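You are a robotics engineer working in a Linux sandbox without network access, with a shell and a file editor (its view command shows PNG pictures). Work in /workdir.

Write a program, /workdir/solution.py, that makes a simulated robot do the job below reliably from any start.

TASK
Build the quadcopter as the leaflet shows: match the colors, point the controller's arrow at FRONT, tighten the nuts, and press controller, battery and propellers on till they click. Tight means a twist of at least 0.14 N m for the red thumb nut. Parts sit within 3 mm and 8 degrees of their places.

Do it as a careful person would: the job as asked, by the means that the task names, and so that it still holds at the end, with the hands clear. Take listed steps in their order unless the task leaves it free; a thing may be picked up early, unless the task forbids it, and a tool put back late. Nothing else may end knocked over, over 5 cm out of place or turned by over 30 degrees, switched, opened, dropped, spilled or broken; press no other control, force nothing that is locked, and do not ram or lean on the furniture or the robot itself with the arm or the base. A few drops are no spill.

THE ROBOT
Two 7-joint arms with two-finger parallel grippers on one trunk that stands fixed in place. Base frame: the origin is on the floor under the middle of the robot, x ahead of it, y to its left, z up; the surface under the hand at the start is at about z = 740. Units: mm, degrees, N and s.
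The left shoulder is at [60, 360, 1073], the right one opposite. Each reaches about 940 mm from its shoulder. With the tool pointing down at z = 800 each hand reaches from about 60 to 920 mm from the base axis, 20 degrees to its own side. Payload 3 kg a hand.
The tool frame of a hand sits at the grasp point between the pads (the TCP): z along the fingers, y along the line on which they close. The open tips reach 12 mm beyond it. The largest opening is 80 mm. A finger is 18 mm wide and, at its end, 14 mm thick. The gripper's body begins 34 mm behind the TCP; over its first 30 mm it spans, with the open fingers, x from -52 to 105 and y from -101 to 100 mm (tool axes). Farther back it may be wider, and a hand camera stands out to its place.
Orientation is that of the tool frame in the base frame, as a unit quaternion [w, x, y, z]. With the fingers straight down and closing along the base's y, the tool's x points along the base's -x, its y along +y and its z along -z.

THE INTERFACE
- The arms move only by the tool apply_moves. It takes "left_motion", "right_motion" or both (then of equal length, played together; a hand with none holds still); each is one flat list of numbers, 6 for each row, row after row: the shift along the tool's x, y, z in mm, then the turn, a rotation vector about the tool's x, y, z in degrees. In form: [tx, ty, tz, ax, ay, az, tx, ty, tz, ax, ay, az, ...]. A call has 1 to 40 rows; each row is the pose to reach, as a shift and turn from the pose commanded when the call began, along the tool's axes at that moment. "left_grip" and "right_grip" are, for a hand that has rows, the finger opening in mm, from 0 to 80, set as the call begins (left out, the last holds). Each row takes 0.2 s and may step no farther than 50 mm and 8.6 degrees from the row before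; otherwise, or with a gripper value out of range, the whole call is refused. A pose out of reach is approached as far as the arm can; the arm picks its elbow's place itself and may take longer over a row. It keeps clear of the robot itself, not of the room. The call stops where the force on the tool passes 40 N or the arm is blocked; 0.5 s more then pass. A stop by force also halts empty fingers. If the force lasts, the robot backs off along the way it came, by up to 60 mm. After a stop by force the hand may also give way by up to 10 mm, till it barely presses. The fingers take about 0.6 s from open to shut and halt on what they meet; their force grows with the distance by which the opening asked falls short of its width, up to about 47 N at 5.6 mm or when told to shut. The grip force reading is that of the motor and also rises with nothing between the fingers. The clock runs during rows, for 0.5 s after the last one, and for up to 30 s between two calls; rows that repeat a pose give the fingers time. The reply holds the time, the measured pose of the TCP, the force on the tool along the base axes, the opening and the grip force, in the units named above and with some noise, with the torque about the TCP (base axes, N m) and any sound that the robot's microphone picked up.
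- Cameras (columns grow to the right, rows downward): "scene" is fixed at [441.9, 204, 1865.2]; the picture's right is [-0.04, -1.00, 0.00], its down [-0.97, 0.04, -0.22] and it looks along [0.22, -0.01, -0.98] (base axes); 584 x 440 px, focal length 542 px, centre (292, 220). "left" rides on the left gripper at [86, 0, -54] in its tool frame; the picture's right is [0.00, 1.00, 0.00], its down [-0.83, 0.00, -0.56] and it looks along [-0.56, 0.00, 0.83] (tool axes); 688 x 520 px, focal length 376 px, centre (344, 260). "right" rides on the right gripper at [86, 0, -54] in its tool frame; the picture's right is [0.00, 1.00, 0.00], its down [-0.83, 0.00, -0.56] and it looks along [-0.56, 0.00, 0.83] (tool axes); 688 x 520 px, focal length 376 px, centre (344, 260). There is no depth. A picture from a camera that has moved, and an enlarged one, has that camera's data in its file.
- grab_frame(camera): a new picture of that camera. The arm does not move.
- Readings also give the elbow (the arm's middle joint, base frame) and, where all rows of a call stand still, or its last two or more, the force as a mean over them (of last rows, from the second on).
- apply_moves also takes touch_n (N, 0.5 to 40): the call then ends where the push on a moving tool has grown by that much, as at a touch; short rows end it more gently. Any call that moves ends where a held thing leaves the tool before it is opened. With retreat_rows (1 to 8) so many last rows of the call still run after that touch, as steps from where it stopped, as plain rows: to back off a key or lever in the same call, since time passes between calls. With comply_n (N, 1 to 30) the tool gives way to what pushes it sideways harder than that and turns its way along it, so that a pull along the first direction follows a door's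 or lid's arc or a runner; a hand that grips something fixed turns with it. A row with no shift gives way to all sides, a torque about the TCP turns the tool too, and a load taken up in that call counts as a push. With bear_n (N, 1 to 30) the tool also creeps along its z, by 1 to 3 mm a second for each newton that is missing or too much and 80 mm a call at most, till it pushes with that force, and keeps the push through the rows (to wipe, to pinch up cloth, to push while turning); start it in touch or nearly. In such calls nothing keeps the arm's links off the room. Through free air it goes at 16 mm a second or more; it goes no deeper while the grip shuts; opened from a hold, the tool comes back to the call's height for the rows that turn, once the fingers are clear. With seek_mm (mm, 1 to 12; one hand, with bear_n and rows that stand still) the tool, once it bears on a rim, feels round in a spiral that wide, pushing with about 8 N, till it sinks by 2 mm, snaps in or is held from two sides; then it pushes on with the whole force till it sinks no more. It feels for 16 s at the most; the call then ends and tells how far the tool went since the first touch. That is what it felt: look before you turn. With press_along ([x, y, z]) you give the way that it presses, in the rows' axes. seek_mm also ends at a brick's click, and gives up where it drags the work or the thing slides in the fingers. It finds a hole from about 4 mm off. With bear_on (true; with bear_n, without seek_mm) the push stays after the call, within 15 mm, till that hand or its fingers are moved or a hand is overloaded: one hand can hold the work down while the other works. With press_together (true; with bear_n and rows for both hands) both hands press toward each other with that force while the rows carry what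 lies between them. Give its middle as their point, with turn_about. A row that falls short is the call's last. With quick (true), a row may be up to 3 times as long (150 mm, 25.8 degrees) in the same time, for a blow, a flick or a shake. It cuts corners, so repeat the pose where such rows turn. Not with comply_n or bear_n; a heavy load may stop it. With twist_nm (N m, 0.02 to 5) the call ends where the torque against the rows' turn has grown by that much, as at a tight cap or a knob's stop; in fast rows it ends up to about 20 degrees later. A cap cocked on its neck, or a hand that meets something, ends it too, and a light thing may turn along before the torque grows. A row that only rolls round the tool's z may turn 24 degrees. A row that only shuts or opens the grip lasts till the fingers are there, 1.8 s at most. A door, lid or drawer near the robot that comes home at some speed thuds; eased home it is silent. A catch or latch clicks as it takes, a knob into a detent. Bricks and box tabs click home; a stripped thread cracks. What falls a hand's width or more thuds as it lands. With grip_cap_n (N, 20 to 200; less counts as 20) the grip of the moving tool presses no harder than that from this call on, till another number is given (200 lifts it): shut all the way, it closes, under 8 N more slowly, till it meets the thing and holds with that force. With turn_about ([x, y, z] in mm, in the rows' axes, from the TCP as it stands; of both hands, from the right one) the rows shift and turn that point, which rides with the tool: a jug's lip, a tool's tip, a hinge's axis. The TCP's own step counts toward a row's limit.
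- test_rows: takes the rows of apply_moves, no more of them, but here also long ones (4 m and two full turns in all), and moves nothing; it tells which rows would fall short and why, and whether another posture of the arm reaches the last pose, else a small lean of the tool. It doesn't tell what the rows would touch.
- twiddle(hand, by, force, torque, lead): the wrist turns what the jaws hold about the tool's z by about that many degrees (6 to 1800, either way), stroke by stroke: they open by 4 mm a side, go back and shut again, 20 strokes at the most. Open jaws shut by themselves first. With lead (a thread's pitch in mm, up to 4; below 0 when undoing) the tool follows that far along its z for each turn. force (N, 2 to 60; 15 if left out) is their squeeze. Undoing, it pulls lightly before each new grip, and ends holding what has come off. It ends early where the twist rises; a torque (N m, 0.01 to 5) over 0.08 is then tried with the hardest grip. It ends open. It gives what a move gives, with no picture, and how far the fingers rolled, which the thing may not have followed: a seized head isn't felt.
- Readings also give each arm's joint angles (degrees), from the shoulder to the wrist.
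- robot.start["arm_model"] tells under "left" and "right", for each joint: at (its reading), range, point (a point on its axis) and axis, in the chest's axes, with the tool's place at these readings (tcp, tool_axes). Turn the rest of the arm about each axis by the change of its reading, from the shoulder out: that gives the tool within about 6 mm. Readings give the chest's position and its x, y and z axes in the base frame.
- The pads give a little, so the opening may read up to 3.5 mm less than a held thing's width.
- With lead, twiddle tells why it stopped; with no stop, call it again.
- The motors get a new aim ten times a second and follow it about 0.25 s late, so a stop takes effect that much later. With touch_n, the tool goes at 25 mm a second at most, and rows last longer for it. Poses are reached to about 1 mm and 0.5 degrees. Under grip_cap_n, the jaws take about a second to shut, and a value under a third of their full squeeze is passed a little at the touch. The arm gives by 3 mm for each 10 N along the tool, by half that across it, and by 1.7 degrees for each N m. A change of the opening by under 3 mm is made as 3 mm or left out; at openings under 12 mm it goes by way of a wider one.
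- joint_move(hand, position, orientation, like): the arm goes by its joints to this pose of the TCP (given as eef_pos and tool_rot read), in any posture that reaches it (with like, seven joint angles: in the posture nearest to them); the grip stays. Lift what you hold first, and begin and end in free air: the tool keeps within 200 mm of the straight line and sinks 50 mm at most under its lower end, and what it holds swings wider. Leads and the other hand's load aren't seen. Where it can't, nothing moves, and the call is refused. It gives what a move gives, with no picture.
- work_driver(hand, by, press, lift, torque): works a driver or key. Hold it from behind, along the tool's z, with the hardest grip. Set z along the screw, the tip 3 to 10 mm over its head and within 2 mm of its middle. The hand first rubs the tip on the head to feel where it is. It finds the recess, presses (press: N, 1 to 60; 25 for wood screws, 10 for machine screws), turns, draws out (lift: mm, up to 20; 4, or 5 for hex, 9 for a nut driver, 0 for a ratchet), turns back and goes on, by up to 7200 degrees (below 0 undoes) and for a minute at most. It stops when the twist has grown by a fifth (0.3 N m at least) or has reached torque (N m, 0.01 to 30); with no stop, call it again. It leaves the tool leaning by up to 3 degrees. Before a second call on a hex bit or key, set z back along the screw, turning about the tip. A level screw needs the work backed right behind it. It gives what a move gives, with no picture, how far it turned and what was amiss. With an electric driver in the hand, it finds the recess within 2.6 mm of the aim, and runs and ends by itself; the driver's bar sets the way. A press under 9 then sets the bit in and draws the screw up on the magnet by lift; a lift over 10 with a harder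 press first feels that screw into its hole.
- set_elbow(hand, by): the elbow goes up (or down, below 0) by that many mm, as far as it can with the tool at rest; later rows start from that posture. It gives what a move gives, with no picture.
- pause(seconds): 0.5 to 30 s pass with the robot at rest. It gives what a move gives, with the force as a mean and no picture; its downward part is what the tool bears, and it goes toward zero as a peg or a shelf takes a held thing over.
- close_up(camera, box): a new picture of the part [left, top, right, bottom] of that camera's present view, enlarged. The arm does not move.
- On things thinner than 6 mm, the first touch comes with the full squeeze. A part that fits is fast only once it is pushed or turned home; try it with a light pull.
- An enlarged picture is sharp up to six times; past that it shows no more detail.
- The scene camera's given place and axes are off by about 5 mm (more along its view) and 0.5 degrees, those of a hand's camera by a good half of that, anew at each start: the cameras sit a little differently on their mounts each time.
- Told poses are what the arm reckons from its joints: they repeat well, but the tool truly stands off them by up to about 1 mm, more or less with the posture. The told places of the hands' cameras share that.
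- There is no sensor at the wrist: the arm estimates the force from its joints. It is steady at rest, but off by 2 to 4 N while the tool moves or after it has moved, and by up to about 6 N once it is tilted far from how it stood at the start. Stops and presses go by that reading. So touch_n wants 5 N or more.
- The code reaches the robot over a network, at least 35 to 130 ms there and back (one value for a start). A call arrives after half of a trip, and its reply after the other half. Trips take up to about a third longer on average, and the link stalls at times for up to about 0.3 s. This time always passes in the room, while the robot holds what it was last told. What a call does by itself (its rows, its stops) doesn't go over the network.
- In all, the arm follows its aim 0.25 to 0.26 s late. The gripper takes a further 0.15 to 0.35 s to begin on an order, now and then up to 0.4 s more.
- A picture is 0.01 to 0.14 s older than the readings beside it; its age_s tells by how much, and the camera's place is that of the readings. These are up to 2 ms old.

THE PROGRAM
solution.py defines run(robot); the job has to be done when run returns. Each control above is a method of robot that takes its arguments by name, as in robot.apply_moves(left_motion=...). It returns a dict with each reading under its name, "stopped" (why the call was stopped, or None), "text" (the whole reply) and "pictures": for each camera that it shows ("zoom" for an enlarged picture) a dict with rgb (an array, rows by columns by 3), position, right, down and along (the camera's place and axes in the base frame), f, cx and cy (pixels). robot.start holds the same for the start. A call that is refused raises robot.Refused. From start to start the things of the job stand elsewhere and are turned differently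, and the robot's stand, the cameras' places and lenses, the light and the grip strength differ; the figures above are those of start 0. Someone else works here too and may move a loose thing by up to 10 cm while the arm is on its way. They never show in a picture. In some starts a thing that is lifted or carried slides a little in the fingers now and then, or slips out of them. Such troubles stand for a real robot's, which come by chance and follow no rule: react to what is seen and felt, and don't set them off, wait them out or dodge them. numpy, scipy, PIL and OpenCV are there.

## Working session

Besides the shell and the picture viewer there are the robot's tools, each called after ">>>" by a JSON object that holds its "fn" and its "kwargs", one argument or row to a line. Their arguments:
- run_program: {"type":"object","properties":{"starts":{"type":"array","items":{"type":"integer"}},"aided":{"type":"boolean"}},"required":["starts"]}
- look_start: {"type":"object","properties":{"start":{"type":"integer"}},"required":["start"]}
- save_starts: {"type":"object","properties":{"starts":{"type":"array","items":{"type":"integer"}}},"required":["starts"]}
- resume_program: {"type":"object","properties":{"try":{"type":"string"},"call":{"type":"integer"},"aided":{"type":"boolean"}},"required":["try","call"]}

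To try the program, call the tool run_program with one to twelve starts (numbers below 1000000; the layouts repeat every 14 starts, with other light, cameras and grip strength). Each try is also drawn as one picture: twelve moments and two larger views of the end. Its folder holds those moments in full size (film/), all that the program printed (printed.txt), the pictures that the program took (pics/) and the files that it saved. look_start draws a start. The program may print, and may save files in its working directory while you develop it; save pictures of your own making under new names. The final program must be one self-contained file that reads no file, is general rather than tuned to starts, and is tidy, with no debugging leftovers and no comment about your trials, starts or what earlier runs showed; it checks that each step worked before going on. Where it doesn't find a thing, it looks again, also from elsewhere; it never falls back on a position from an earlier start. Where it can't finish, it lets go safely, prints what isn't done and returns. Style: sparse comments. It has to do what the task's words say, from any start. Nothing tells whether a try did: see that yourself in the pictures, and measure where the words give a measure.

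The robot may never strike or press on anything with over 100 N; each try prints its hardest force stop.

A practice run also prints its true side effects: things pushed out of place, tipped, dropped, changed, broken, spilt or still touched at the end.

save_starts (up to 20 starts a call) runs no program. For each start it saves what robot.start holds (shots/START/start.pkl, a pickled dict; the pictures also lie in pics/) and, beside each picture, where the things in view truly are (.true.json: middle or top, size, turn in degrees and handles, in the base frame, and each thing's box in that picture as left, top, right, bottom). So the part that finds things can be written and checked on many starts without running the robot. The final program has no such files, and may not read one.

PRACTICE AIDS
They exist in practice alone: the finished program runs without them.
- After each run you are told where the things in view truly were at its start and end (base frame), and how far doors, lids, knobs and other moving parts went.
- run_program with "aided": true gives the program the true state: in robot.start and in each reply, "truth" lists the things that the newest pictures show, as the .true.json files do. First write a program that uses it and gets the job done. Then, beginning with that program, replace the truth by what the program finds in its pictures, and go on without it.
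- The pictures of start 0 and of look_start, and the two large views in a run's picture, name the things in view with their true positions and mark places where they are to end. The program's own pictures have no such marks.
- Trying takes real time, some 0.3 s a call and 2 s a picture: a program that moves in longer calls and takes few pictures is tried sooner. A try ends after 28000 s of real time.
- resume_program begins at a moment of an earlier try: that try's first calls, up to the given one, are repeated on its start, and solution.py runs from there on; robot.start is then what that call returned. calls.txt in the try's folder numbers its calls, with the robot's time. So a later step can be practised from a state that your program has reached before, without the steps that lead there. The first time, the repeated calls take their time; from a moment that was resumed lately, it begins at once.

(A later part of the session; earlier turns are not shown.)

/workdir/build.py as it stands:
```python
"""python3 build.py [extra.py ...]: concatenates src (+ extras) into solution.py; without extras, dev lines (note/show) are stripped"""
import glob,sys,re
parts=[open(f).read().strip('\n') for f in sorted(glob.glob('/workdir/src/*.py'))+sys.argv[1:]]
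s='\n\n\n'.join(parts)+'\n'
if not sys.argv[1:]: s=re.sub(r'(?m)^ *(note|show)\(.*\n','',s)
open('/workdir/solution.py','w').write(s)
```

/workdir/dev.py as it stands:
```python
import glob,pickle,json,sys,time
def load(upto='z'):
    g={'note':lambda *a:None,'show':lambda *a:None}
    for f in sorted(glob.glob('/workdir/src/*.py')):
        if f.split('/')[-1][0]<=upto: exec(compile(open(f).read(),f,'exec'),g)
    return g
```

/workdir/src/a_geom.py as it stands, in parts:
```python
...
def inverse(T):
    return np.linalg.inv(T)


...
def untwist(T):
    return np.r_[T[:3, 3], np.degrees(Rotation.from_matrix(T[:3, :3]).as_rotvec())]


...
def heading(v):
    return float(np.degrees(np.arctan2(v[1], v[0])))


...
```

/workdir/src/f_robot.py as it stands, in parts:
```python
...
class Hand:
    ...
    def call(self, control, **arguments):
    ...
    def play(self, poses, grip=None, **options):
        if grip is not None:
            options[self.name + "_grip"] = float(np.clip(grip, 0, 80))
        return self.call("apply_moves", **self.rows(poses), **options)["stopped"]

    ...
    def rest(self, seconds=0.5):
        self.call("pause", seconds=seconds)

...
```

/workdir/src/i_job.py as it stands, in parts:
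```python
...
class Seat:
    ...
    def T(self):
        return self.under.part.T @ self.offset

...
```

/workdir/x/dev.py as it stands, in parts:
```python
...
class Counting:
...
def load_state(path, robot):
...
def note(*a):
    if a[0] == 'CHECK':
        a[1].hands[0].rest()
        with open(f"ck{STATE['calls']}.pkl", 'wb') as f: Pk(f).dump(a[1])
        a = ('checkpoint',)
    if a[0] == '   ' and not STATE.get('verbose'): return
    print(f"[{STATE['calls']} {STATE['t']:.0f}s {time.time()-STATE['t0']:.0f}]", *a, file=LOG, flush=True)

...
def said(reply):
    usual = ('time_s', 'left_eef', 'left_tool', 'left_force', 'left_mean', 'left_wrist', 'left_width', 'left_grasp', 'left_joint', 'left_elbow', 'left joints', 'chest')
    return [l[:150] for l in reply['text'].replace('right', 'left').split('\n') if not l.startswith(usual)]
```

```bash
cd /workdir && cat src/h_scene.py src/i_job.py x/dev.py x/e1.py x/e2.py x/e3.py
```

```text
class Bench:
    """What is known of the table and the parts, and the hands' ways over them."""

    def __init__(self, robot):
        self.hands = left, right = Hand("left", robot), Hand("right", robot)
        left.other, right.other = right, left
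        self.table, self.plate, self.built, self.loose = None, None, [], []

    @property
    def frame(self):
        return [self.plate] + self.built if self.plate else []

    def relief(self, *without):
        held = [hand.load for hand in self.hands]
        return Relief(self.table, [b for b in self.frame + self.loose if b not in without and b not in held])

    def near(self, body):
        return [b for b in self.frame + self.loose if b is not body and np.linalg.norm(b.middle - body.middle) < 150]

    def travel(self, hand, goal, grip=None):
        """Goes up, over all that is in the way and down to the goal."""
        if self.table is None:
            return hand.move(goal, grip=grip)
        points = np.r_[PALM_POINTS, jaw_points(round(hand.width)), jaw_points(round(grip or hand.width))]
        if hand.load:
            points = np.r_[points, apply(hand.hold, hand.load.shape.cloud[::3])]
        relief, routes = self.relief(), []
        inward = pose(hand.shoulder + 620 * across((hand.T + goal)[:3, 3] / 2 - hand.shoulder, Z), np.eye(3))
        for detour in (False, True):
            route = hand.route(hand.T, [goal], 12)
            if detour:
                via = route[len(route) // 2]
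                route = hand.route(hand.T, [pose(np.r_[inward[:2, 3], via[2, 3]], via[:3, :3]), goal], 12)
            route = np.r_[[hand.T], route]
            lack = 10 - relief.gaps(route, points, 9)[0]
            route[:, 2, 3] = np.maximum(route[:, 2, 3], (route[:, 2, 3] + lack)[lack > 0].max(initial=0))
            routes.append((min(hand.margin(route).min(), -3) - detour, route))
        route = max(routes, key=lambda r: r[0])[1]
        poses = list(sweep(hand.T, route[0], step=25)) + list(route[3:-1:3]) + [route[-1]] * 2
        hand.follow(poses + list(sweep(route[-1], goal, step=12)), grip)

    def station(self, hand, eyes, target, merit):
        """Takes the hand's camera to the best of the poses from which it looks at the target."""
        poses = np.concatenate([hand.viewpoints(eye, target) for eye in eyes])
        value = merit(poses) + np.minimum(hand.margin(poses), 20) / np.where(hand.margin(poses) > 0, 100, 0.1)
        if self.table:
            value -= np.maximum(25 - self.relief().gaps(poses, np.r_[PALM_POINTS, jaw_points(70)], 9)[0], 0)
        self.travel(hand, poses[value.argmax()])

    def park(self, hand):
        self.travel(hand, pose((470, 480 * hand.side, 1060), DOWN))

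    def make_room(self, hand, P):
        """Sends the other hand away if this one is to work near it."""
        if (hand.T[1, 3] - hand.other.T[1, 3]) * hand.side < 250 or (P[1] - hand.other.T[1, 3]) * hand.side < 300:
            self.park(hand.other)

    def overview(self):
        """Wide and enlarged views of the table from above."""
        wide, close, fingers = [], [], {}
        for hand, places in zip(self.hands, [(80, 300, 520), (-500, -290, -80)]):
            self.make_room(hand, (735, 0))
            for y in places:
                self.station(hand, [(735, y, 1150)], (715, y, 740), lambda T: T[:, 0, 0])
                wide.append(hand.look())
                close.append(hand.look((740, y, 750), 310))
            if self.table is None:
                h, w = hand.lens["rgb"].shape[:2]
                fingers[hand] = [hand.enlarge((x, h / 2, x + w / 2, h)) for x in (0, w / 2)]
        return wide, close, fingers

    def first_survey(self):
        start = [hand.view(hand.lens) for hand in self.hands]
        wide, close, fingers = self.overview()

        def renewed(views):
            return [view.hand.view(view.picture, view) for view in views]

        for hand in self.hands:
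            hand.tint = find_tint([view for view in wide if view.hand is hand])
            hand.mount, quality = find_mount(renewed(fingers[hand]), hand.width)
            note('mount', hand.name, untwist(inverse(NOMINAL_MOUNT) @ hand.mount).round(1), round(quality, 2))
        self.table = Table(renewed(wide), 740.0)
        self.table.calibrate(renewed(wide + start))
        self.stock(renewed(wide), renewed(close), {kind: kind.count for kind in KINDS})

    def inspect(self, P):
        """Two near views of a place."""
        hand = self.hands[int(P[1] < 0)]
        self.make_room(hand, P)
        back, views = across(hand.shoulder - P, Z), []
        for a in (-50, 50):
            eyes = [P + 260 * (turn(Z, a) @ back * np.sin(b) + Z * np.cos(b)) for b in (0.4, 0.6)]
            self.station(hand, eyes, P, lambda T: -T[:, 2, 2])
            views.append(hand.look(P, 170))
        return views

    def stock(self, wide, close, wanted):
        """Finds the parts that are not known yet, going nearer where the views leave doubt."""
        views = wide + close
        finder = Finder(views, self.table, self.frame + self.loose)
        found = {kind: finder.find(kind, count) for kind, count in wanted.items() if count}
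        self.loose += sum(found.values(), [])
        self.table.chart(wide, self.frame + self.loose)
        for kind, doubts in finder.doubts.items():
            visited = []
            for P in doubts:
                unsure = [body for body in found[kind] if body.quality <= SURE[kind is SPACER]]
                lacking = wanted[kind] - len(found[kind]) + len(unsure)
                known = [body for body in self.frame + self.loose if body not in unsure]
                taken = [body.middle for body in found[kind] if body not in unsure]
                if lacking and len(visited) < 3 and all(np.linalg.norm(P - Q) > 40 for Q in visited + taken):
                    visited.append(P)
                    near = self.inspect(P)
                    views += near
                    better = Finder(views, self.table, known).find(kind, lacking)
                    found[kind] = [body for body in found[kind] if body not in unsure] + better
                    self.loose = [body for body in self.loose if body not in unsure] + better
        self.plate = self.plate or next((body for body in self.loose if body.kind is PLATE), None)
        self.loose = [body for body in self.loose if body.kind is not PLATE]
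        self.table.chart(wide, self.frame + self.loose)
        note('stock', [(b.kind.name[:8], round(b.quality, 2), round(tilt(b.T))) for b in self.loose if b.quality < 0.62 or tilt(b.T) > 30], len(self.loose))

    def watch(self, hand):
        """Sets a hand's camera to look at the frame from low on its own side."""
        P = self.plate.T[:3, 3] + 55 * Z
        eye = P + 430 * unit([-0.15, hand.side, 0.37])
        if np.linalg.norm((hand.T @ hand.mount)[:3, 3] - eye) > 40:
            self.station(hand, [eye], P, lambda T: -T[:, 2, 2])

    def register(self, views, held=None):
        """Fits the frame, and a held part, to views; the first view sets the base. Gives their agreements."""
        frame = [body for body in self.frame if body.kind not in PROPELLERS.values()]
        others = [b for b in self.near(self.plate) + self.frame if b not in frame and b is not held]

        def whole(mm):
            return Freedom([mm, mm, 0.8, 0.2, 0.2, mm / 2], [(body, self.plate.T) for body in self.frame])

        def camera(view, mm):
            return Freedom([mm, mm, mm, 0.1, 0.1, 0.1], [(view, pose(self.plate.T[:3, 3]))])

        def in_hand(hand, share):
            return Freedom(share * np.array([2, 0.4, 1.5, 0.5, 2, 0.5]), [(held, hand.T @ pose(6 * Z))])

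        fit(frame, views[:1], [whole(2.5)], others + [held] * bool(held), 6)
        for view in views[1:]:
            fit(frame, [view], [camera(view, 2)], others + [held] * bool(held), 6)
        freedoms = [whole(1)] + [camera(view, 1) for view in views[1:]]
        freedoms += [Freedom([0.2, 0.2, 0.2, 0.2, 0.2, 1.2], [(body, body.T @ pose(-80 * X))])
                     for body in frame if body.kind in ARMS.values()]
        if held:
            fit([held], views, [in_hand(views[0].hand, 1)], others + frame, 5)
            freedoms.append(in_hand(views[0].hand, 0.6))
        contours = fit(frame + [held] * bool(held), views, freedoms, others, 2)
        show('reg', views, frame + [held] * bool(held), others)
        return agreement([c for c in contours if c.body is not held]), agreement(contours, held)
HOVER = 55.0
ENTRY = {**dict.fromkeys(ARMS.values(), 41), CONTROLLER: 7, SPACER: 33, DECK: 13, NUT: 10, BATTERY: 9,
         **dict.fromkeys(PROPELLERS.values(), 9)}


class Seat:
    """Where a kind of part belongs on the part in another seat."""

    def __init__(self, kind, under, offset, part=None):
        self.kind, self.under, self.offset, self.part = kind, under, offset, part

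    @property
    def T(self):
        return self.under.part.T @ self.offset

    def nearest(self, T):
        """The part's pose in the seat that is turned least from T."""
        if self.kind.period < 90:
            return self.T @ flat(yaw=heading((inverse(self.T) @ T)[:, 0]))
        return min(HANDLING[self.kind].alike(self.T), key=lambda S: angle(S, T))


class Job(Bench):
    def pick(self, plan):
        hand, part = plan.hand, plan.part
        grasp = plan.start @ plan.grip
        up = across(Z, grasp[:3, 1])
        self.make_room(hand, grasp[:3, 3])
        self.travel(hand, shifted(grasp, HOVER * up), 80)
        part.T = plan.start
        views = [hand.look()]
        quality = refine(part, views, self.near(part), self.table)
        note('pick', part.kind.name, round(quality, 2), untwist(inverse(plan.start) @ part.T).round(1))
        show('pick', views, [part], self.near(part))
        if part.kind.period < 90:
            part.T = part.T @ flat(yaw=heading((inverse(part.T) @ plan.start)[:, 0]))
        grasp = part.T @ plan.grip
        hand.move(shifted(grasp, (HOVER - 10) * up), grip=plan.width + 2 * SLACK, step=8)
        left = hand.feel(grasp, -up, 2.5)
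        if left > 2.5:
            raise Trouble("the fingers met something on the way down")
        hand.grip(0)
        note('grip', round(left, 1), hand.width, plan.width, untwist(inverse(grasp) @ hand.T).round(1))
        if not -4.5 < hand.width - plan.width < 2:
            raise Trouble(f"the {part.kind.name} is not in the fingers as it should be")
        hand.load, hand.hold = part, inverse(hand.T) @ part.T
        hand.hold[1, 3] -= (hand.hold @ plan.grip)[1, 3]
        hand.move(shifted(hand.T, 20 * up), step=8)

    def release(self, hand, width):
        part, hand.load = hand.load, None
        hand.grip(width + 2 * SLACK)
        hand.back_off(HOVER * across(Z, hand.T[:3, 1]))
        return part

    def put(self, plan):
        hand = plan.hand
        goal = plan.goal @ inverse(hand.hold)
        self.make_room(hand, goal[:3, 3])
        self.travel(hand, shifted(goal, 14 * Z))
        left = hand.feel(shifted(goal, -Z), -Z, 3, 5)
        note('put', round(left, 1), hand.force)
        self.release(hand, plan.width)

    def place_plate(self):
        places, cost = building_sites(self.plate, self.hands, self.relief(self.plate),
                                      self.relief(self.plate, *(b for b in self.loose if b.kind in ARMS.values())))
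        if cost[0] < cost.min() + 0.5:
            return
        site = places[cost.argmin()]
        plan = plan_carry(self.plate, [site @ flat(yaw=a) for a in range(0, 360, 90)], self.hands, self.relief(self.plate))
        self.pick(plan)
        self.put(plan)
        self.register([plan.hand.look()])

    def mount(self, plan, seat):
        hand, part = plan.hand, plan.part
        entry = ENTRY[part.kind]

        def aim(height):
            return shifted(seat.nearest(part.T), height * Z) @ inverse(hand.hold)

        self.watch(hand.other)
        self.travel(hand, shifted(plan.goal, (entry + 9) * Z) @ inverse(hand.hold))
        for _ in range(4):
            views = [hand.look(), hand.other.look(0.6 * seat.T[:3, 3] + 0.4 * self.plate.T[:3, 3] + 35 * Z, 160)]
            before = hand.hold
            quality = self.register(views, part)
            hand.hold = inverse(hand.T) @ part.T
            note('align', np.round(quality, 2), 'hold', untwist(inverse(before) @ hand.hold).round(1), 'move', untwist(inverse(hand.T) @ aim(entry + 9)).round(2))
            if distance(aim(entry + 9), hand.T) < 3.5 and angle(aim(0), hand.T) < 2.5:
                break
            hand.move(aim(entry + 9), step=12)
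        for height in (5.5, 2):
            hand.move(aim(entry + height))
            note('  at', height, untwist(inverse(seat.nearest(part.T)) @ part.T).round(2))
        left = hand.feel(aim(entry - 4), -Z, 1.5, 6)
        note('enter', round(left, 1), untwist(inverse(seat.nearest(part.T)) @ part.T).round(2), hand.force, hand.reply['stopped'])
        if part.kind is NUT:
            note('CHECK', self)
            raise Trouble('stop')
        hand.feel(aim(-2.5), -Z, 4 if part.kind in (*ARMS.values(), SPACER, DECK) else 6)
        note('insert', untwist(inverse(seat.nearest(part.T)) @ part.T).round(2), hand.force, said(hand.reply))
        if part.kind in (CONTROLLER, BATTERY, *PROPELLERS.values()):
            for force in (12, 20, 30):
                hand.press(force)
                note('press', force, untwist(inverse(seat.nearest(part.T)) @ part.T).round(2), hand.force, said(hand.reply))
                if "snap" in hand.reply["text"]:
                    break
        self.release(hand, plan.width)
        self.loose.remove(part)
        self.built.append(part)
        part.T, seat.part = seat.nearest(part.T), part

    def step(self, seats):
        for _ in range(4 * len(seats)):
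            empty = [seat for seat in seats if seat.part is None]
            if not empty:
                return
            plans = [plan_carry(part, [seat.T for seat in empty if seat.kind is part.kind], self.hands, self.relief(part))
                     for part in self.loose if any(seat.kind is part.kind for seat in empty)]
            plan = min(plans, key=lambda plan: plan.cost)
            note('plan', plan.part.kind.name, plan.hand.name, round(plan.cost, 1), plan.final)
            self.watch(plan.hand.other)
            self.pick(plan)
            if plan.final:
                self.mount(plan, min(empty, key=lambda seat: distance(seat.T, plan.goal)))
            else:
                self.put(plan)
            note('CHECK', self)

    def leaflet(self):
        """The seats, step by step."""
        plate = Seat(PLATE, None, None, self.plate)
        colours = [self.plate.shape.patches[a // 90 % 2] for a in CORNERS]
        arms = [Seat(ARMS[c], plate, arm_seat(a)) for a, c in zip(CORNERS, colours)]
        return [arms, [Seat(CONTROLLER, plate, flat(z=32))], [Seat(SPACER, plate, flat(*around(POST, a), 32)) for a in CORNERS],
                [Seat(DECK, plate, flat(z=52))], [Seat(NUT, plate, flat(*around(POST, a), 55)) for a in CORNERS],
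                [Seat(BATTERY, plate, flat(z=55))], [Seat(PROPELLERS[c], arm, flat(z=50)) for arm, c in zip(arms, colours)]]
import pickle, time, os, io
np.set_printoptions(suppress=True, linewidth=200)
LOG = open('dev.txt', 'w')
STATE = dict(calls=0, t=0, n=0, t0=time.time(), hard=0)

class Counting:
    def __init__(self, robot): self.__dict__['r'] = robot
    def __getattr__(self, k):
        v = getattr(self.r, k)
        if k in ('start', 'Refused'): return v
        def f(**a):
            out = v(**a)
            STATE['calls'] += 1
            STATE['t'] = out.get('time_s', STATE['t'])
            return out
        return f

class Pk(pickle.Pickler):
    def persistent_id(self, o):
        if isinstance(o, Counting): return ('robot', 0)
        if isinstance(o, Kind) and o in KINDS: return ('kind', KINDS.index(o))
        if isinstance(o, type) and globals().get(o.__name__) is o and o.__module__ == Kind.__module__: return ('class', o.__name__)
        if isinstance(o, Shape):
            for i, k in enumerate(KINDS):
                if k.shape is o: return ('shape', i)
        if isinstance(o, dict) and 'text' in o: return ('reply', 0)

def load_state(path, robot):
    class U(pickle.Unpickler):
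        def persistent_load(self, p):
            return dict(robot=lambda: robot, kind=lambda: KINDS[p[1]], shape=lambda: KINDS[p[1]].shape, reply=lambda: robot.start)[p[0]]() if p[0] != 'class' else globals()[p[1]]
    job = U(open(path, 'rb')).load()
    STATE['calls'] = int(path.split('ck')[-1][:-4])
    for h in job.hands: h.read(robot.start)
    for b in job.frame + job.loose: b.T = pose(b.T[:3, 3], Rotation.from_matrix(b.T[:3, :3]).as_matrix())
    return job

def note(*a):
    if a[0] == 'CHECK':
        a[1].hands[0].rest()
        with open(f"ck{STATE['calls']}.pkl", 'wb') as f: Pk(f).dump(a[1])
        a = ('checkpoint',)
    if a[0] == '   ' and not STATE.get('verbose'): return
    print(f"[{STATE['calls']} {STATE['t']:.0f}s {time.time()-STATE['t0']:.0f}]", *a, file=LOG, flush=True)

def show(tag, views, bodies, others):
    ims = []
    for v in views:
        im = np.clip(v.rgb * 0.95, 0, 255).astype(np.uint8)[..., ::-1].copy()
        for b in bodies:
            c = Contour(b, v, list(bodies) + list(others), 1)
            for u in c.uv if c.count else []:
                im[int(round(u[1])), int(round(u[0]))] = (255, 0, 255) if b is bodies[-1] else (0, 255, 255)
        ims.append(cv2.copyMakeBorder(im, 0, 540 - im.shape[0], 0, 0, 0) if im.shape[0] < 540 else im[:540])
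    cv2.imwrite(f"s{STATE['calls']:04d}_{tag}.jpg", np.hstack(ims), [cv2.IMWRITE_JPEG_QUALITY, 93])

def said(reply):
    usual = ('time_s', 'left_eef', 'left_tool', 'left_force', 'left_mean', 'left_wrist', 'left_width', 'left_grasp', 'left_joint', 'left_elbow', 'left joints', 'chest')
    return [l[:150] for l in reply['text'].replace('right', 'left').split('\n') if not l.startswith(usual)]
def run(robot):
    job = Job(Counting(robot))
    job.first_survey()
    note('CHECK', job)
    job.place_plate()
    note('CHECK', job)
    job.gen = None
    s = job.seats()
    job.arms = next(s)
    job.step(job.arms)
def run(robot):
    job = load_state('/workdir/runs/011_start5/ck145.pkl', Counting(robot))
    try:
        for s in job.steps: job.step(s)
    except Trouble as e: note(e)
def run(robot):
    job = load_state('/workdir/runs/013_start5/ck264.pkl', Counting(robot))
    L, R = job.hands; nut = R.load
    seat = min(job.steps[4], key=lambda s: distance(s.T, nut.T))
    R.feel(shifted(R.T, -9 * Z), -Z, 9, 5); note('feel', (nut.T - seat.T)[:3, 3])
    job.release(R, 21.5); job.loose.remove(nut); job.built.append(nut); nut.T = shifted(seat.T, 6 * Z)
    arms = [s.part for s in job.steps[0]]
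    plan = plan_brace(nut, arms, job.hands, [job.relief(a) for a in arms])[0]
    grasp = plan.start @ plan.grip
    note('brace', plan.hand.name, plan.cost, grasp[:3, 3], grasp[:3, 2], grasp[:3, 0])
    H, W = plan.hand, plan.hand.other
    job.park(W)
    up = across(Z, grasp[:3, 1])
    job.travel(H, shifted(grasp, HOVER * up), 80)
    note(job.register([H.look()]))
    grasp = plan.part.T @ plan.grip
    H.move(shifted(grasp, 45 * up), grip=38); note(H.feel(grasp, -up, 2.5)); H.grip(0); note(H.width, H.force)
    tools = np.array([pose(seat.T[:3, 3] + 29 * Z, turn(Z, a) @ DOWN) for a in range(0, 360, 6)])
    ok = W.margin(tools) > 2
    k = np.flatnonzero(ok & ~np.roll(ok, -1))[0]; note(ok.sum(), k * 6)
    job.travel(W, shifted(tools[k], 50 * Z), 80)
    v = [W.look()]; note(job.register(v))
    rest = [b for b in job.frame if b is not nut]
    fit([nut], v, [loosen(nut, 0.3, 1, 0, 3)], rest, 5); note('nut', (nut.T - seat.T)[:3, 3]); show('nut', v, [nut], rest)
    g = pose(nut.T[:3, 3] + 23 * Z, tools[k][:3, :3])
    W.move(shifted(g, 35 * Z), grip=31); note(W.feel(g, -Z, 2.5))
    note('CHECK', job)
    n = W.name
    def tell(s): note(s, (W.T - g)[:3, 3].round(1), round(heading(W.T[:, 0])), W.force, W.reply[n + '_wrist_torque'][2], W.width, W.reply[n + '_grasp_force'], H.force, [x[:70] for x in said(W.reply)])
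    for i in range(10):
        y0 = W.reply[n + '_joint angles'][6]
        rows = [[0] * 6] + [[0, 0, a / 360, 0, 0, a] for a in range(24, 289, 24)]
        W.call('apply_moves', **{n + '_motion': [float(v) for r in rows for v in r], n + '_grip': 0.0}, grip_cap_n=20, twist_nm=0.1); tell('turn')
        d = abs(W.reply[n + '_joint angles'][6] - y0); note('   turned', d)
        if d < 250 and i > 3: break
        rows = [[0] * 6] + [[0, 0, 0, 0, 0, -a] for a in np.linspace(0, d, 13)[1:]]
        W.call('apply_moves', **{n + '_motion': [float(v) for r in rows for v in r], n + '_grip': 31.0}); tell('back')
    note('CHECK', job)
```

```bash
cd /workdir && cat runs/015_start5/dev.txt | cut -c1-260; cat runs/015_start5/printed.txt | tail -30 | cut -c1-300; ls runs/015_start5; tail -5 runs/015_start5/calls.txt | cut -c1-300
```

```text
[265 532s 7] feel [0.01800662 0.52959755 6.02158017]
[267 534s 15] brace left 2.855934295538533 [554.33464786 -83.74688095 784.07336259] [ 0.89161315  0.24740731 -0.37923028] [0.36576265 0.10017322 0.92530158]
[271 556s 29] (np.float64(0.7717410736553902), np.float64(0.7717410736553902))
[273 561s 32] 0.12691751361281262
[274 562s 34] 26.6 [1.6 2.6 2.9]
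[274 562s 34] 50 222
[277 572s 68] (np.float64(0.7444033991577528), np.float64(0.7444033991577528))
[277 572s 68] nut [-0.10318565  0.15576001  5.65579631]
[279 577s 82] -0.24530880471161254
[280 578s 84] checkpoint
[281 583s 102] turn [ 0.7 -0.  -0.9] 114 [-0.1  0.9 -0.4] 0.1 20.8 21.1 [1.7 2.2 3.4] []
[281 583s 102]    turned 263.4
[282 586s 113] back [ 0.8 -0.  -1.6] 18 [-1.2  0.4  0.7] 0.02 30.7 0.0 [0.5 2.4 3.6] []
[283 588s 120] turn [ 0.6  0.5 -1.5] -11 [0.2 0.7 0.1] 0.03 21.1 16.0 [1.3 2.6 2.4] ['stopped in row 4 (left hand): the torque grew by the amount asked; the']
[283 588s 120]    turned 26.0
[284 592s 130] back [ 1.   0.3 -1.8] 14 [0.7 0.4 0.7] -0.08 31.0 0.0 [1.6 3.1 1.6] []
[285 594s 136] turn [ 1.1  0.1 -1.2] 11 [-1.5 -0.8  0.5] 0.04 21.1 16.4 [1.  1.9 2.6] ['stopped in row 3 (left hand): the torque grew by the amount asked; the']
[285 594s 136]    turned 3.8000000000000114
[286 597s 145] back [ 0.9  0.5 -1. ] 14 [ 1.3 -0.8 -2.8] 0.09 31.0 0.0 [1.7 1.6 2.3] []
[287 601s 160] turn [ 0.9  0.1 -1.6] 87 [ 1.2 -0.5 -0.1] -0.03 20.8 16.8 [1.7 2.3 1.8] []
[287 601s 160]    turned 264.0
[288 605s 171] back [ 1.4  0.5 -1.1] -9 [ 0.2 -0.8 -1. ] 0.12 31.0 0.0 [1.3 2.3 2.2] []
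[289 609s 188] turn [ 1.2 -0.2 -2.2] 65 [ 1.6 -1.1  0.6] 0.03 20.8 21.5 [1.2 2.2 2.2] ['left hand out of reach, approached as far as the arm can: row 13 (row ']
[289 609s 188]    turned 257.5
[290 612s 197] back [ 0.8  0.5 -2.7] -36 [-0.7  0.2  0.5] -0.04 31.0 0.1 [0.9 2.4 2. ] []
[291 615s 204] turn [ 0.9 -0.  -3.1] -75 [0.4 1.2 1.8] 0.06 21.4 17.3 [0.5 2.5 2.8] ['stopped in row 4 (left hand): the torque grew by the amount asked; the']
[291 615s 204]    turned 36.5
[292 616s 208] checkpoint
calls.txt
ck280.pkl
ck292.pkl
dev.txt
film
film.png
pics
printed.txt
s0271_reg.jpg
s0277_nut.jpg
s0277_reg.jpg
solution.py
288 604.6 s apply_moves
289 609.2 s apply_moves
290 612.5 s apply_moves
291 614.6 s apply_moves
292 615.7 s pause
```

```bash
cd /workdir
cat > x/e4.py <<'E'
def run(robot):
    job = load_state('/workdir/runs/015_start5/ck280.pkl', Counting(robot))
    H, W = job.hands
    g = W.T; n = W.name
    def tell(s): note(s, (W.T - g)[:3, 3].round(1), round(heading(W.T[:, 0])), W.force, W.reply[n + '_wrist_torque'][2], W.width, W.reply[n + '_grasp_force'], H.force, [x[:250] for x in said(W.reply)])
    for i in range(4):
        W.call('twiddle', hand=n, by=1800, force=15, torque=0.2, lead=1.0); tell('tw')
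        note(W.reply['text'][-600:], {k: v for k, v in W.reply.items() if not k.startswith(('left', 'right', 'text', 'chest'))})
        if 'rose' in W.reply['text']: break
    note('CHECK', job)
E
python3 build.py x/dev.py x/e4.py; ls runs/015_start5
```

```text
calls.txt
ck280.pkl
ck292.pkl
dev.txt
film
film.png
pics
printed.txt
s0271_reg.jpg
s0277_nut.jpg
s0277_reg.jpg
solution.py
```

>>> {"fn": "resume_program", "kwargs": {
  "try": "015_start5",
  "call": 280
}}

```text
start 5: the program ran to its end; ended at 741 s after 4 calls; force stops 0; side effects: quad arm is still touched; picture: runs/016_start5/film.png
truly, at the start (base frame, mm): quadcopter belly plate middle [694.0, -29.0, 773.0], turned -175.0 degrees; orange motor arm middle [772.0, 366.0, 777.0], turned -1.0 degrees; deck spacer middle [777.0, 443.0, 750.0], turned -151.0 degrees; blue motor arm middle [771.0, 308.0, 777.0], turned -1.0 degrees; deck spacer middle [611.0, 340.0, 758.0], turned 122.0 degrees; orange motor arm middle [739.0, 155.0, 768.0], turned 0.0 degrees; deck spacer middle [651.0, 364.0, 758.0], turned -108.0 degrees; blue motor arm middle [770.0, 250.0, 777.0], turned -1.0 degrees; deck spacer middle [759.0, 407.0, 758.0], turned 125.0 degrees; battery deck middle [646.0, -265.0, 754.0], turned -87.0 degrees; orange propeller middle [778.0, -309.0, 757.0], turned 3.0 degrees; red thumb nut middle [679.0, -403.0, 758.0], turned -87.0 degrees; blue propeller middle [775.0, -251.0, 757.0], turned 3.0 degrees; red thumb nut middle [680.0, -443.0, 758.0], turned -162.0 degrees; orange propeller middle [781.0, -367.0, 757.0], turned 3.0 degrees; red thumb nut middle [625.0, -406.0, 758.0], turned -87.0 degrees
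truly, at the end (base frame, mm): quadcopter belly plate middle [639.0, -1.0, 773.0], turned -92.0 degrees; orange motor arm middle [588.0, 51.0, 770.0], turned 135.0 degrees; deck spacer middle [607.0, -32.0, 782.0], turned 126.0 degrees; blue motor arm middle [693.0, 49.0, 770.0], turned 43.0 degrees; orange motor arm middle [691.0, -53.0, 770.0], turned -45.0 degrees; deck spacer middle [672.0, 30.0, 782.0], turned 13.0 degrees; blue motor arm middle [588.0, -53.0, 770.0], turned -134.0 degrees; deck spacer middle [608.0, 32.0, 782.0], turned -165.0 degrees; battery deck middle [640.0, -1.0, 798.0], turned 88.0 degrees; orange propeller middle [778.0, -309.0, 757.0], turned 3.0 degrees; red thumb nut middle [679.0, -403.0, 758.0], turned -87.0 degrees; blue propeller middle [775.0, -251.0, 757.0], turned 3.0 degrees; red thumb nut middle [672.0, 30.0, 805.0], turned -77.0 degrees; orange propeller middle [781.0, -367.0, 757.0], turned 3.0 degrees; red thumb nut middle [625.0, -406.0, 758.0], turned -87.0 degrees; blue propeller middle [784.0, -425.0, 757.0], turned 3.0 degrees
```

```bash
cd /workdir && cat $(ls -d runs/* | tail -1)/dev.txt | cut -c1-1200
```

```text
[281 643s 299] tw [-0.8 -0.9 -2.6] 92 [-1.1  0.  -1.7] -0.1 33.9 0.0 [1.1 2.5 2.6] ['fingers rolled: 1210.0', 'strokes: 7']
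[281 643s 299] dth: 26.6
left_grasp_force: 44.2
left_joint angles: [113.1, 90.2, -65.2, 109.9, 9.9, 15.0, -84.3]
left_elbow: [5.1, 39.9, 1037.1]
right_eef_pos: [670.8, 31.0, 820.4]
right_tool_rot: [-0.002, 0.695, 0.719, 0.005]
right_force: [-1.1, 0.0, -1.7]
right_mean force: [-1.36, 0.55, -1.08]
right_wrist_torque: [-0.06, -0.14, -0.1]
right_width: 33.9
right_grasp_force: 0.0
right_joint angles: [46.8, 50.8, -18.4, 81.9, 19.2, 49.8, 110.5]
right_elbow: [279.9, -163.0, 1212.1]
chest position: [-0.1, -0.0, 1073.1]
chest axes: [[1.0, 0.0, 0.0], [0.0, 1.0, 0.0], [0.0, 0.0, 1.0]]
fingers rolled: 1210.0
strokes: 7 {'stopped': None, 'time_s': 643.0, 'fingers rolled': 1210.0, 'strokes': 7, 'pictures': {}}
[282 704s 528] tw [-0.3 -0.8 -4.7] 92 [0.3 0.9 0. ] 0.14 33.0 0.0 [1.3 3.  2.7] ['fingers rolled: 900.0', 'strokes: 6']
[282 704s 528] ]
left_width: 26.6
left_grasp_force: 43.6
left_joint angles: [113.1, 90.2, -65.2, 109.9, 9.7, 15.1, -84.1]
left_elbow: [5.1, 39.9, 1037.1]
right_eef_pos: [671.3, 31.1, 818.3]
right_tool_rot: [0.0, 0.695, 0.719, 0.011]
right_force: [0.3, 0.9, 0.0]
right_mean force: [0.39, 1.02, 0.03]
right_wrist_torque: [-0.06, 0.08, 0.14]
right_width: 33.0
right_grasp_force: 0.0
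right_joint angles: [44.0, 50.1, -14.6, 82.7, 15.4, 47.9, 112.4]
right_elbow: [286.0, -171.1, 1214.0]
chest position: [-0.1, -0.0, 1073.1]
chest axes: [[1.0, 0.0, 0.0], [0.0, 1.0, 0.0], [0.0, 0.0, 1.0]]
fingers rolled: 900.0
strokes: 6 {'stopped': None, 'time_s': 703.7, 'fingers rolled': 900.0, 'strokes': 6, 'pictures': {}}
[283 740s 671] tw [ 0.8 -1.6 -4.6] -131 [-0.8  1.6  0.5] -0.05 33.3 0.1 [2.2 1.9 2.4] ['fingers rolled: 212.0', 'strokes: 4', 'stopped: the twist at the wrist rose to the torque asked for']
[283 740s 671] , 90.2, -65.2, 109.9, 9.6, 14.9, -84.0]
left_elbow: [5.1, 39.9, 1037.1]
right_eef_pos: [672.4, 30.3, 818.4]
right_tool_rot: [0.007, -0.411, 0.912, 0.003]
right_force: [-0.8, 1.6, 0.5]
right_mean force: [-0.86, 1.67, 0.49]
right_wrist_torque: [-0.38, 0.07, -0.05]
right_width: 33.3
right_grasp_force: 0.1
right_joint angles: [24.1, 49.8, 10.7, 82.2, -10.6, 48.1, -10.4]
right_elbow: [322.1, -226.0, 1215.0]
chest position: [-0.1, -0.0, 1073.1]
chest axes: [[1.0, 0.0, 0.0], [0.0, 1.0, 0.0], [0.0, 0.0, 1.0]]
fingers rolled: 212.0
strokes: 4
stopped: the twist at the wrist rose to the torque asked for {'stopped': 'the twist at the wrist rose to the torque asked for', 'time_s': 740.3, 'fingers rolled': 212.0, 'strokes': 4, 'pictures': {}}
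[284 741s 674] checkpoint
```

```bash
cd /workdir && cat > x/e4.py <<'E'
def run(robot):
    job = load_state('/workdir/runs/016_start5/ck284.pkl', Counting(robot))
    H, W = job.hands
    n = W.name
    W.play([W.T], 0, grip_cap_n=200)
    g = W.T
    def tell(s): note(s, round(untwist(inverse(g) @ W.T)[5], 1), W.force, W.reply[n + '_wrist_torque'][2], W.width, W.reply[n + '_grasp_force'], H.force, H.reply[H.name + '_wrist_torque'], [x[:250] for x in said(W.reply)])
    tell('0')
    def by(d, k=1):
        W.call('apply_moves', **{n + '_motion': [0, 0, 0, 0, 0, float(d)] * k}); tell(d)
    for d in [2] * 6 + [-4] * 4 + [-8] * 8 + [8] * 14 + [12] * 6:
        by(d, 2)
E
python3 build.py x/dev.py x/e4.py
```

```text
(no output)
```

>>> {"fn": "resume_program", "kwargs": {
  "try": "016_start5",
  "call": 284
}}

```text
start 5: the program ran to its end; ended at 778 s after 39 calls; force stops 0; side effects: quad nut is still touched; quad arm is still touched; picture: runs/017_start5/film.png
truly, at the start (base frame, mm): quadcopter belly plate middle [694.0, -29.0, 773.0], turned -175.0 degrees; orange motor arm middle [772.0, 366.0, 777.0], turned -1.0 degrees; deck spacer middle [777.0, 443.0, 750.0], turned -151.0 degrees; blue motor arm middle [771.0, 308.0, 777.0], turned -1.0 degrees; deck spacer middle [611.0, 340.0, 758.0], turned 122.0 degrees; orange motor arm middle [739.0, 155.0, 768.0], turned 0.0 degrees; deck spacer middle [651.0, 364.0, 758.0], turned -108.0 degrees; blue motor arm middle [770.0, 250.0, 777.0], turned -1.0 degrees; deck spacer middle [759.0, 407.0, 758.0], turned 125.0 degrees; battery deck middle [646.0, -265.0, 754.0], turned -87.0 degrees; orange propeller middle [778.0, -309.0, 757.0], turned 3.0 degrees; red thumb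 nut middle [679.0, -403.0, 758.0], turned -87.0 degrees; blue propeller middle [775.0, -251.0, 757.0], turned 3.0 degrees; red thumb nut middle [680.0, -443.0, 758.0], turned -162.0 degrees; orange propeller middle [781.0, -367.0, 757.0], turned 3.0 degrees; red thumb nut middle [625.0, -406.0, 758.0], turned -87.0 degrees
truly, at the end (base frame, mm): quadcopter belly plate middle [640.0, -3.0, 773.0], turned -93.0 degrees; orange motor arm middle [591.0, 51.0, 770.0], turned 133.0 degrees; deck spacer middle [607.0, -33.0, 782.0], turned 124.0 degrees; blue motor arm middle [695.0, 46.0, 770.0], turned 42.0 degrees; deck spacer middle [670.0, -36.0, 782.0], turned 126.0 degrees; orange motor arm middle [690.0, -57.0, 770.0], turned -47.0 degrees; deck spacer middle [674.0, 27.0, 782.0], turned 11.0 degrees; blue motor arm middle [588.0, -53.0, 770.0], turned -134.0 degrees; deck spacer middle [610.0, 31.0, 782.0], turned -167.0 degrees; battery deck middle [641.0, -3.0, 798.0], turned 86.0 degrees; red thumb nut middle [679.0, -403.0, 758.0], turned -87.0 degrees; blue propeller middle [775.0, -251.0, 757.0], turned 3.0 degrees; red thumb nut middle [674.0, 27.0, 805.0], turned -102.0 degrees; red thumb nut middle [625.0, -406.0, 758.0], turned -87.0 degrees; blue propeller middle [784.0, -425.0, 757.0], turned 3.0 degrees; green flight controller middle [640.0, -3.0, 779.0], turned -94.0 degrees
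```

```bash
cd /workdir && cat $(ls -d runs/* | tail -1)/dev.txt | cut -c1-200
```

```text
[285 742s 616] 0 -0.0 [-0.8  1.4  0.5] -0.04 20.8 43.9 [2.3 1.9 2.4] [0.19, -0.18, -0.08] []
[286 744s 621] 2 1.8 [-1.   0.3  0. ] 0.26 20.8 44.0 [1.9 2.2 2.4] [0.19, -0.18, -0.08] []
[287 744s 625] 2 4.0 [-0.4  0.7 -0.3] 0.32 20.8 43.8 [1.9 2.4 2.5] [0.19, -0.18, -0.08] []
[288 745s 629] 2 5.6 [-0.5  1.  -0.5] 0.12 20.8 44.5 [1.7 2.5 2.4] [0.19, -0.18, -0.08] []
[289 746s 633] 2 7.8 [-0.6 -0.2 -1.2] 0.34 20.8 44.2 [1.7 2.6 2.4] [0.19, -0.18, -0.08] []
[290 747s 637] 2 9.5 [ 0.9  0.5 -0.6] 0.27 20.8 44.6 [1.6 2.7 2.4] [0.19, -0.18, -0.08] []
[291 748s 641] 2 11.8 [1.9 1.4 0.2] 0.22 20.8 44.3 [1.4 2.7 2.5] [0.19, -0.18, -0.08] []
[292 749s 646] -4 8.3 [1.6 1.2 0.5] 0.05 20.5 43.7 [2.3 1.9 2.2] [0.19, -0.18, -0.08] []
[293 750s 650] -4 4.4 [-0.1  3.1  1.1] -0.15 20.5 43.8 [2.4 1.5 2.2] [0.19, -0.18, -0.08] []
[294 751s 654] -4 0.4 [-2.9  2.4  0. ] -0.28 20.5 44.0 [2.2 0.9 2.3] [0.19, -0.18, -0.08] []
[295 752s 658] -4 -3.4 [-2.4  1.9  0.9] -0.24 20.5 44.2 [2.2 0.8 2.3] [0.19, -0.18, -0.08] []
[296 753s 662] -8 -11.6 [-2.2  2.9  2. ] -0.28 20.5 44.1 [2.3 1.  2.3] [0.19, -0.18, -0.08] []
[297 754s 666] -8 -19.9 [-1.1  3.   2.6] 0.1 20.5 43.4 [2.2 1.1 2.2] [0.19, -0.18, -0.08] []
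[298 755s 670] -8 -27.8 [-1.7  2.2 -0.1] 0.01 20.5 44.3 [2.4 1.4 2.5] [0.19, -0.18, -0.08] []
[299 756s 674] -8 -35.9 [0.6 2.4 0.7] 0.07 20.5 44.3 [2.4 1.3 2.7] [0.19, -0.18, -0.08] []
[300 757s 677] -8 -44.1 [1.4 1.2 0.4] -0.03 20.5 43.8 [2.5 1.1 2.4] [0.19, -0.18, -0.08] []
[301 758s 681] -8 -51.9 [ 0.3  2.9 -0.4] -0.07 20.5 44.1 [2.7 1.1 2.4] [0.19, -0.18, -0.08] []
[302 759s 686] -8 -59.7 [0.4 1.9 0.6] 0.02 20.5 44.0 [2.5 1.  2.7] [0.19, -0.18, -0.08] []
[303 760s 690] -8 -68.0 [-1.2  2.6  0.1] 0.05 20.5 44.2 [2.5 1.4 2.7] [0.19, -0.18, -0.08] []
[304 760s 695] 8 -60.2 [1. 1. 0.] 0.14 20.5 44.5 [2.2 1.4 2.5] [0.19, -0.18, -0.08] []
[305 761s 699] 8 -51.9 [ 0.2  1.  -0.7] 0.07 20.5 44.3 [2.4 1.4 2.6] [0.19, -0.18, -0.08] []
[306 762s 704] 8 -44.0 [ 1.1  1.9 -0.2] -0.02 20.5 43.9 [2.4 1.4 2.5] [0.19, -0.18, -0.08] []
[307 763s 709] 8 -36.1 [0.3 2.4 1.3] -0.06 20.5 43.8 [2.3 1.4 2.7] [0.19, -0.18, -0.08] []
[308 764s 713] 8 -27.8 [2.5 0.  0.2] -0.06 20.5 44.0 [2.4 1.4 2.6] [0.19, -0.18, -0.08] []
[309 765s 717] 8 -20.1 [ 2.5  0.2 -1.3] 0.17 20.5 43.9 [1.9 1.7 2.9] [0.19, -0.18, -0.08] []
[310 766s 721] 8 -12.0 [2.  0.8 0.1] 0.03 20.5 43.8 [1.4 1.7 2.6] [0.19, -0.18, -0.08] []
[311 767s 725] 8 -4.2 [ 1.5  0.1 -0.2] 0.18 20.5 44.2 [1.6 1.6 2.6] [0.19, -0.18, -0.08] []
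[312 768s 730] 8 3.6 [0.2 0.5 1.5] 0.22 20.5 43.7 [1.3 1.9 2.4] [0.19, -0.18, -0.08] []
[313 769s 734] 8 11.4 [ 1.2 -3.   0.2] 0.52 20.5 44.3 [0.8 2.1 2.5] [0.19, -0.18, -0.08] []
[314 770s 738] 8 19.4 [ 0.8 -2.7 -0.3] 0.38 20.8 43.9 [-0.3  2.6  2.7] [0.19, -0.18, -0.08] []
[315 771s 742] 8 27.7 [ 2.2 -0.4  1. ] 0.19 20.8 43.8 [0.3 2.5 2.5] [0.19, -0.18, -0.08] []
[316 772s 747] 8 35.9 [ 1.   0.3 -0.8] 0.15 20.8 43.6 [0.5 2.6 2.3] [0.19, -0.18, -0.08] []
[317 773s 751] 8 43.9 [ 2.8 -1.2 -0.4] 0.16 20.5 43.8 [0.7 3.  2.4] [0.19, -0.18, -0.08] []
[318 774s 755] 12 55.6 [ 3.1 -0.6  0.6] 0.17 20.8 44.1 [0.7 3.  2.6] [0.19, -0.18, -0.08] []
[319 775s 759] 12 68.1 [-0.5 -1.7  0. ] 0.04 20.5 43.8 [1.9 2.9 2.5] [0.19, -0.18, -0.08] []
[320 776s 763] 12 79.5 [ 0.8  0.7 -0.8] 0.22 20.5 44.0 [1.2 3.9 3.1] [0.19, -0.18, -0.08] []
[321 776s 767] 12 91.9 [ 0.2 -0.6  0.7] 0.14 21.1 43.7 [1.6 3.5 2.8] [0.19, -0.18, -0.08] []
[322 778s 771] 12 103.8 [0.  2.1 1. ] 0.09 20.5 43.7 [1.6 2.7 2.8] [0.19, -0.18, -0.08] []
[323 778s 775] 12 115.7 [ 1.5  1.8 -0.6] 0.35 20.8 44.3 [1.1 2.3 2.7] [0.19, -0.18, -0.08] []
```

```bash
cd /workdir && cat > x/e4.py <<'E'
def run(robot):
    job = load_state('/workdir/runs/016_start5/ck284.pkl', Counting(robot))
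    H, W = job.hands
    n = W.name
    W.play([W.T], 0, grip_cap_n=200)
    r = robot.grab_frame(camera=n)
    note(str(r.get('truth'))[:3000])
    g = W.T
    def nut(r):
        return [{k: v for k, v in t.items() if k not in ('box', 'name', 'size')} for t in r.get('truth', []) if 'nut' in str(t.get('name')) ][:1]
    def tell(s):
        a = said(W.reply); q = []
        for i in range(2):
            W.rest(); q.append(W.reply[n + '_wrist_torque'][2])
        note(s, round(untwist(inverse(g) @ W.T)[5], 1), q, W.width, H.force, nut(W.reply), [x[:50] for x in a if 'truth' not in x])
    tell('0')
    def by(d, k=1):
        W.call('apply_moves', **{n + '_motion': [0, 0, 0, 0, 0, float(d)] * k}); tell(d)
    for d in [4] * 10 + [12] * 4 + [-8] * 10:
        by(d, 2)
E
python3 build.py x/dev.py x/e4.py; python3 - <<'E'
import json,glob
ys=[]
for f in sorted(glob.glob('/workdir/shots/*/pics/*scene*.true.json')):
    d=json.load(open(f))
    d=d if isinstance(d,list) else d.get('things',d)
    ys+=[t for t in d if 'nut' in str(t)]
print(ys[0]); print([ [v for k,v in t.items() if 'turn' in k or 'yaw' in k] for t in ys])
E
```

```text
{'name': 'red thumb nut', 'centre': [655.0, -241.0, 758.0], 'size': [22.0, 22.0, 20.0], 'yaw': -92.0, 'tilt': 0, 'foot_top_z': [748.0, 768.0], 'box': [493, 222, 505, 233]}
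[[-92.0], [-92.0], [-92.0], [-91.0], [-91.0], [-91.0], [-85.0], [76.0], [-85.0], [-88.0], [-88.0], [-88.0], [-88.0], [4.0], [-88.0], [-93.0], [-93.0], [-93.0], [-97.0], [-117.0], [-97.0], [-88.0], [-88.0], [-88.0], [-87.0], [24.0], [-87.0], [-87.0], [-162.0], [-87.0], [-81.0], [-21.0], [-81.0], [-87.0], [-87.0], [-87.0], [46.0], [-85.0], [-85.0], [-94.0], [28.0], [-94.0]]
```

>>> {"fn": "resume_program", "kwargs": {
  "try": "016_start5",
  "call": 284,
  "aided": true
}}

```text
start 5: the program ran to its end; ended at 818 s after 76 calls; force stops 0; side effects: quad nut is still touched; quad arm is still touched; picture: runs/018_start5/film.png
truly, at the start (base frame, mm): quadcopter belly plate middle [694.0, -29.0, 773.0], turned -175.0 degrees; orange motor arm middle [772.0, 366.0, 777.0], turned -1.0 degrees; deck spacer middle [777.0, 443.0, 750.0], turned -151.0 degrees; blue motor arm middle [771.0, 308.0, 777.0], turned -1.0 degrees; deck spacer middle [611.0, 340.0, 758.0], turned 122.0 degrees; orange motor arm middle [739.0, 155.0, 768.0], turned 0.0 degrees; deck spacer middle [651.0, 364.0, 758.0], turned -108.0 degrees; blue motor arm middle [770.0, 250.0, 777.0], turned -1.0 degrees; deck spacer middle [759.0, 407.0, 758.0], turned 125.0 degrees; battery deck middle [646.0, -265.0, 754.0], turned -87.0 degrees; orange propeller middle [778.0, -309.0, 757.0], turned 3.0 degrees; red thumb nut middle [679.0, -403.0, 758.0], turned -87.0 degrees; blue propeller middle [775.0, -251.0, 757.0], turned 3.0 degrees; red thumb nut middle [680.0, -443.0, 758.0], turned -162.0 degrees; orange propeller middle [781.0, -367.0, 757.0], turned 3.0 degrees; red thumb nut middle [625.0, -406.0, 758.0], turned -87.0 degrees
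truly, at the end (base frame, mm): quadcopter belly plate middle [639.0, -2.0, 773.0], turned -91.0 degrees; orange motor arm middle [588.0, 50.0, 770.0], turned 136.0 degrees; deck spacer middle [607.0, -34.0, 782.0], turned 127.0 degrees; blue motor arm middle [692.0, 49.0, 770.0], turned 44.0 degrees; deck spacer middle [671.0, -34.0, 782.0], turned 129.0 degrees; orange motor arm middle [691.0, -54.0, 770.0], turned -45.0 degrees; deck spacer middle [672.0, 29.0, 782.0], turned 13.0 degrees; blue motor arm middle [587.0, -54.0, 770.0], turned -134.0 degrees; deck spacer middle [608.0, 30.0, 782.0], turned -164.0 degrees; battery deck middle [640.0, -2.0, 798.0], turned 89.0 degrees; orange propeller middle [778.0, -309.0, 757.0], turned 3.0 degrees; red thumb nut middle [679.0, -403.0, 758.0], turned -87.0 degrees; blue propeller middle [775.0, -251.0, 757.0], turned 3.0 degrees; red thumb nut middle [672.0, 29.0, 805.0], turned -38.0 degrees; orange propeller middle [781.0, -367.0, 757.0], turned 3.0 degrees; red thumb nut middle [625.0, -406.0, 758.0], turned -87.0 degrees
```

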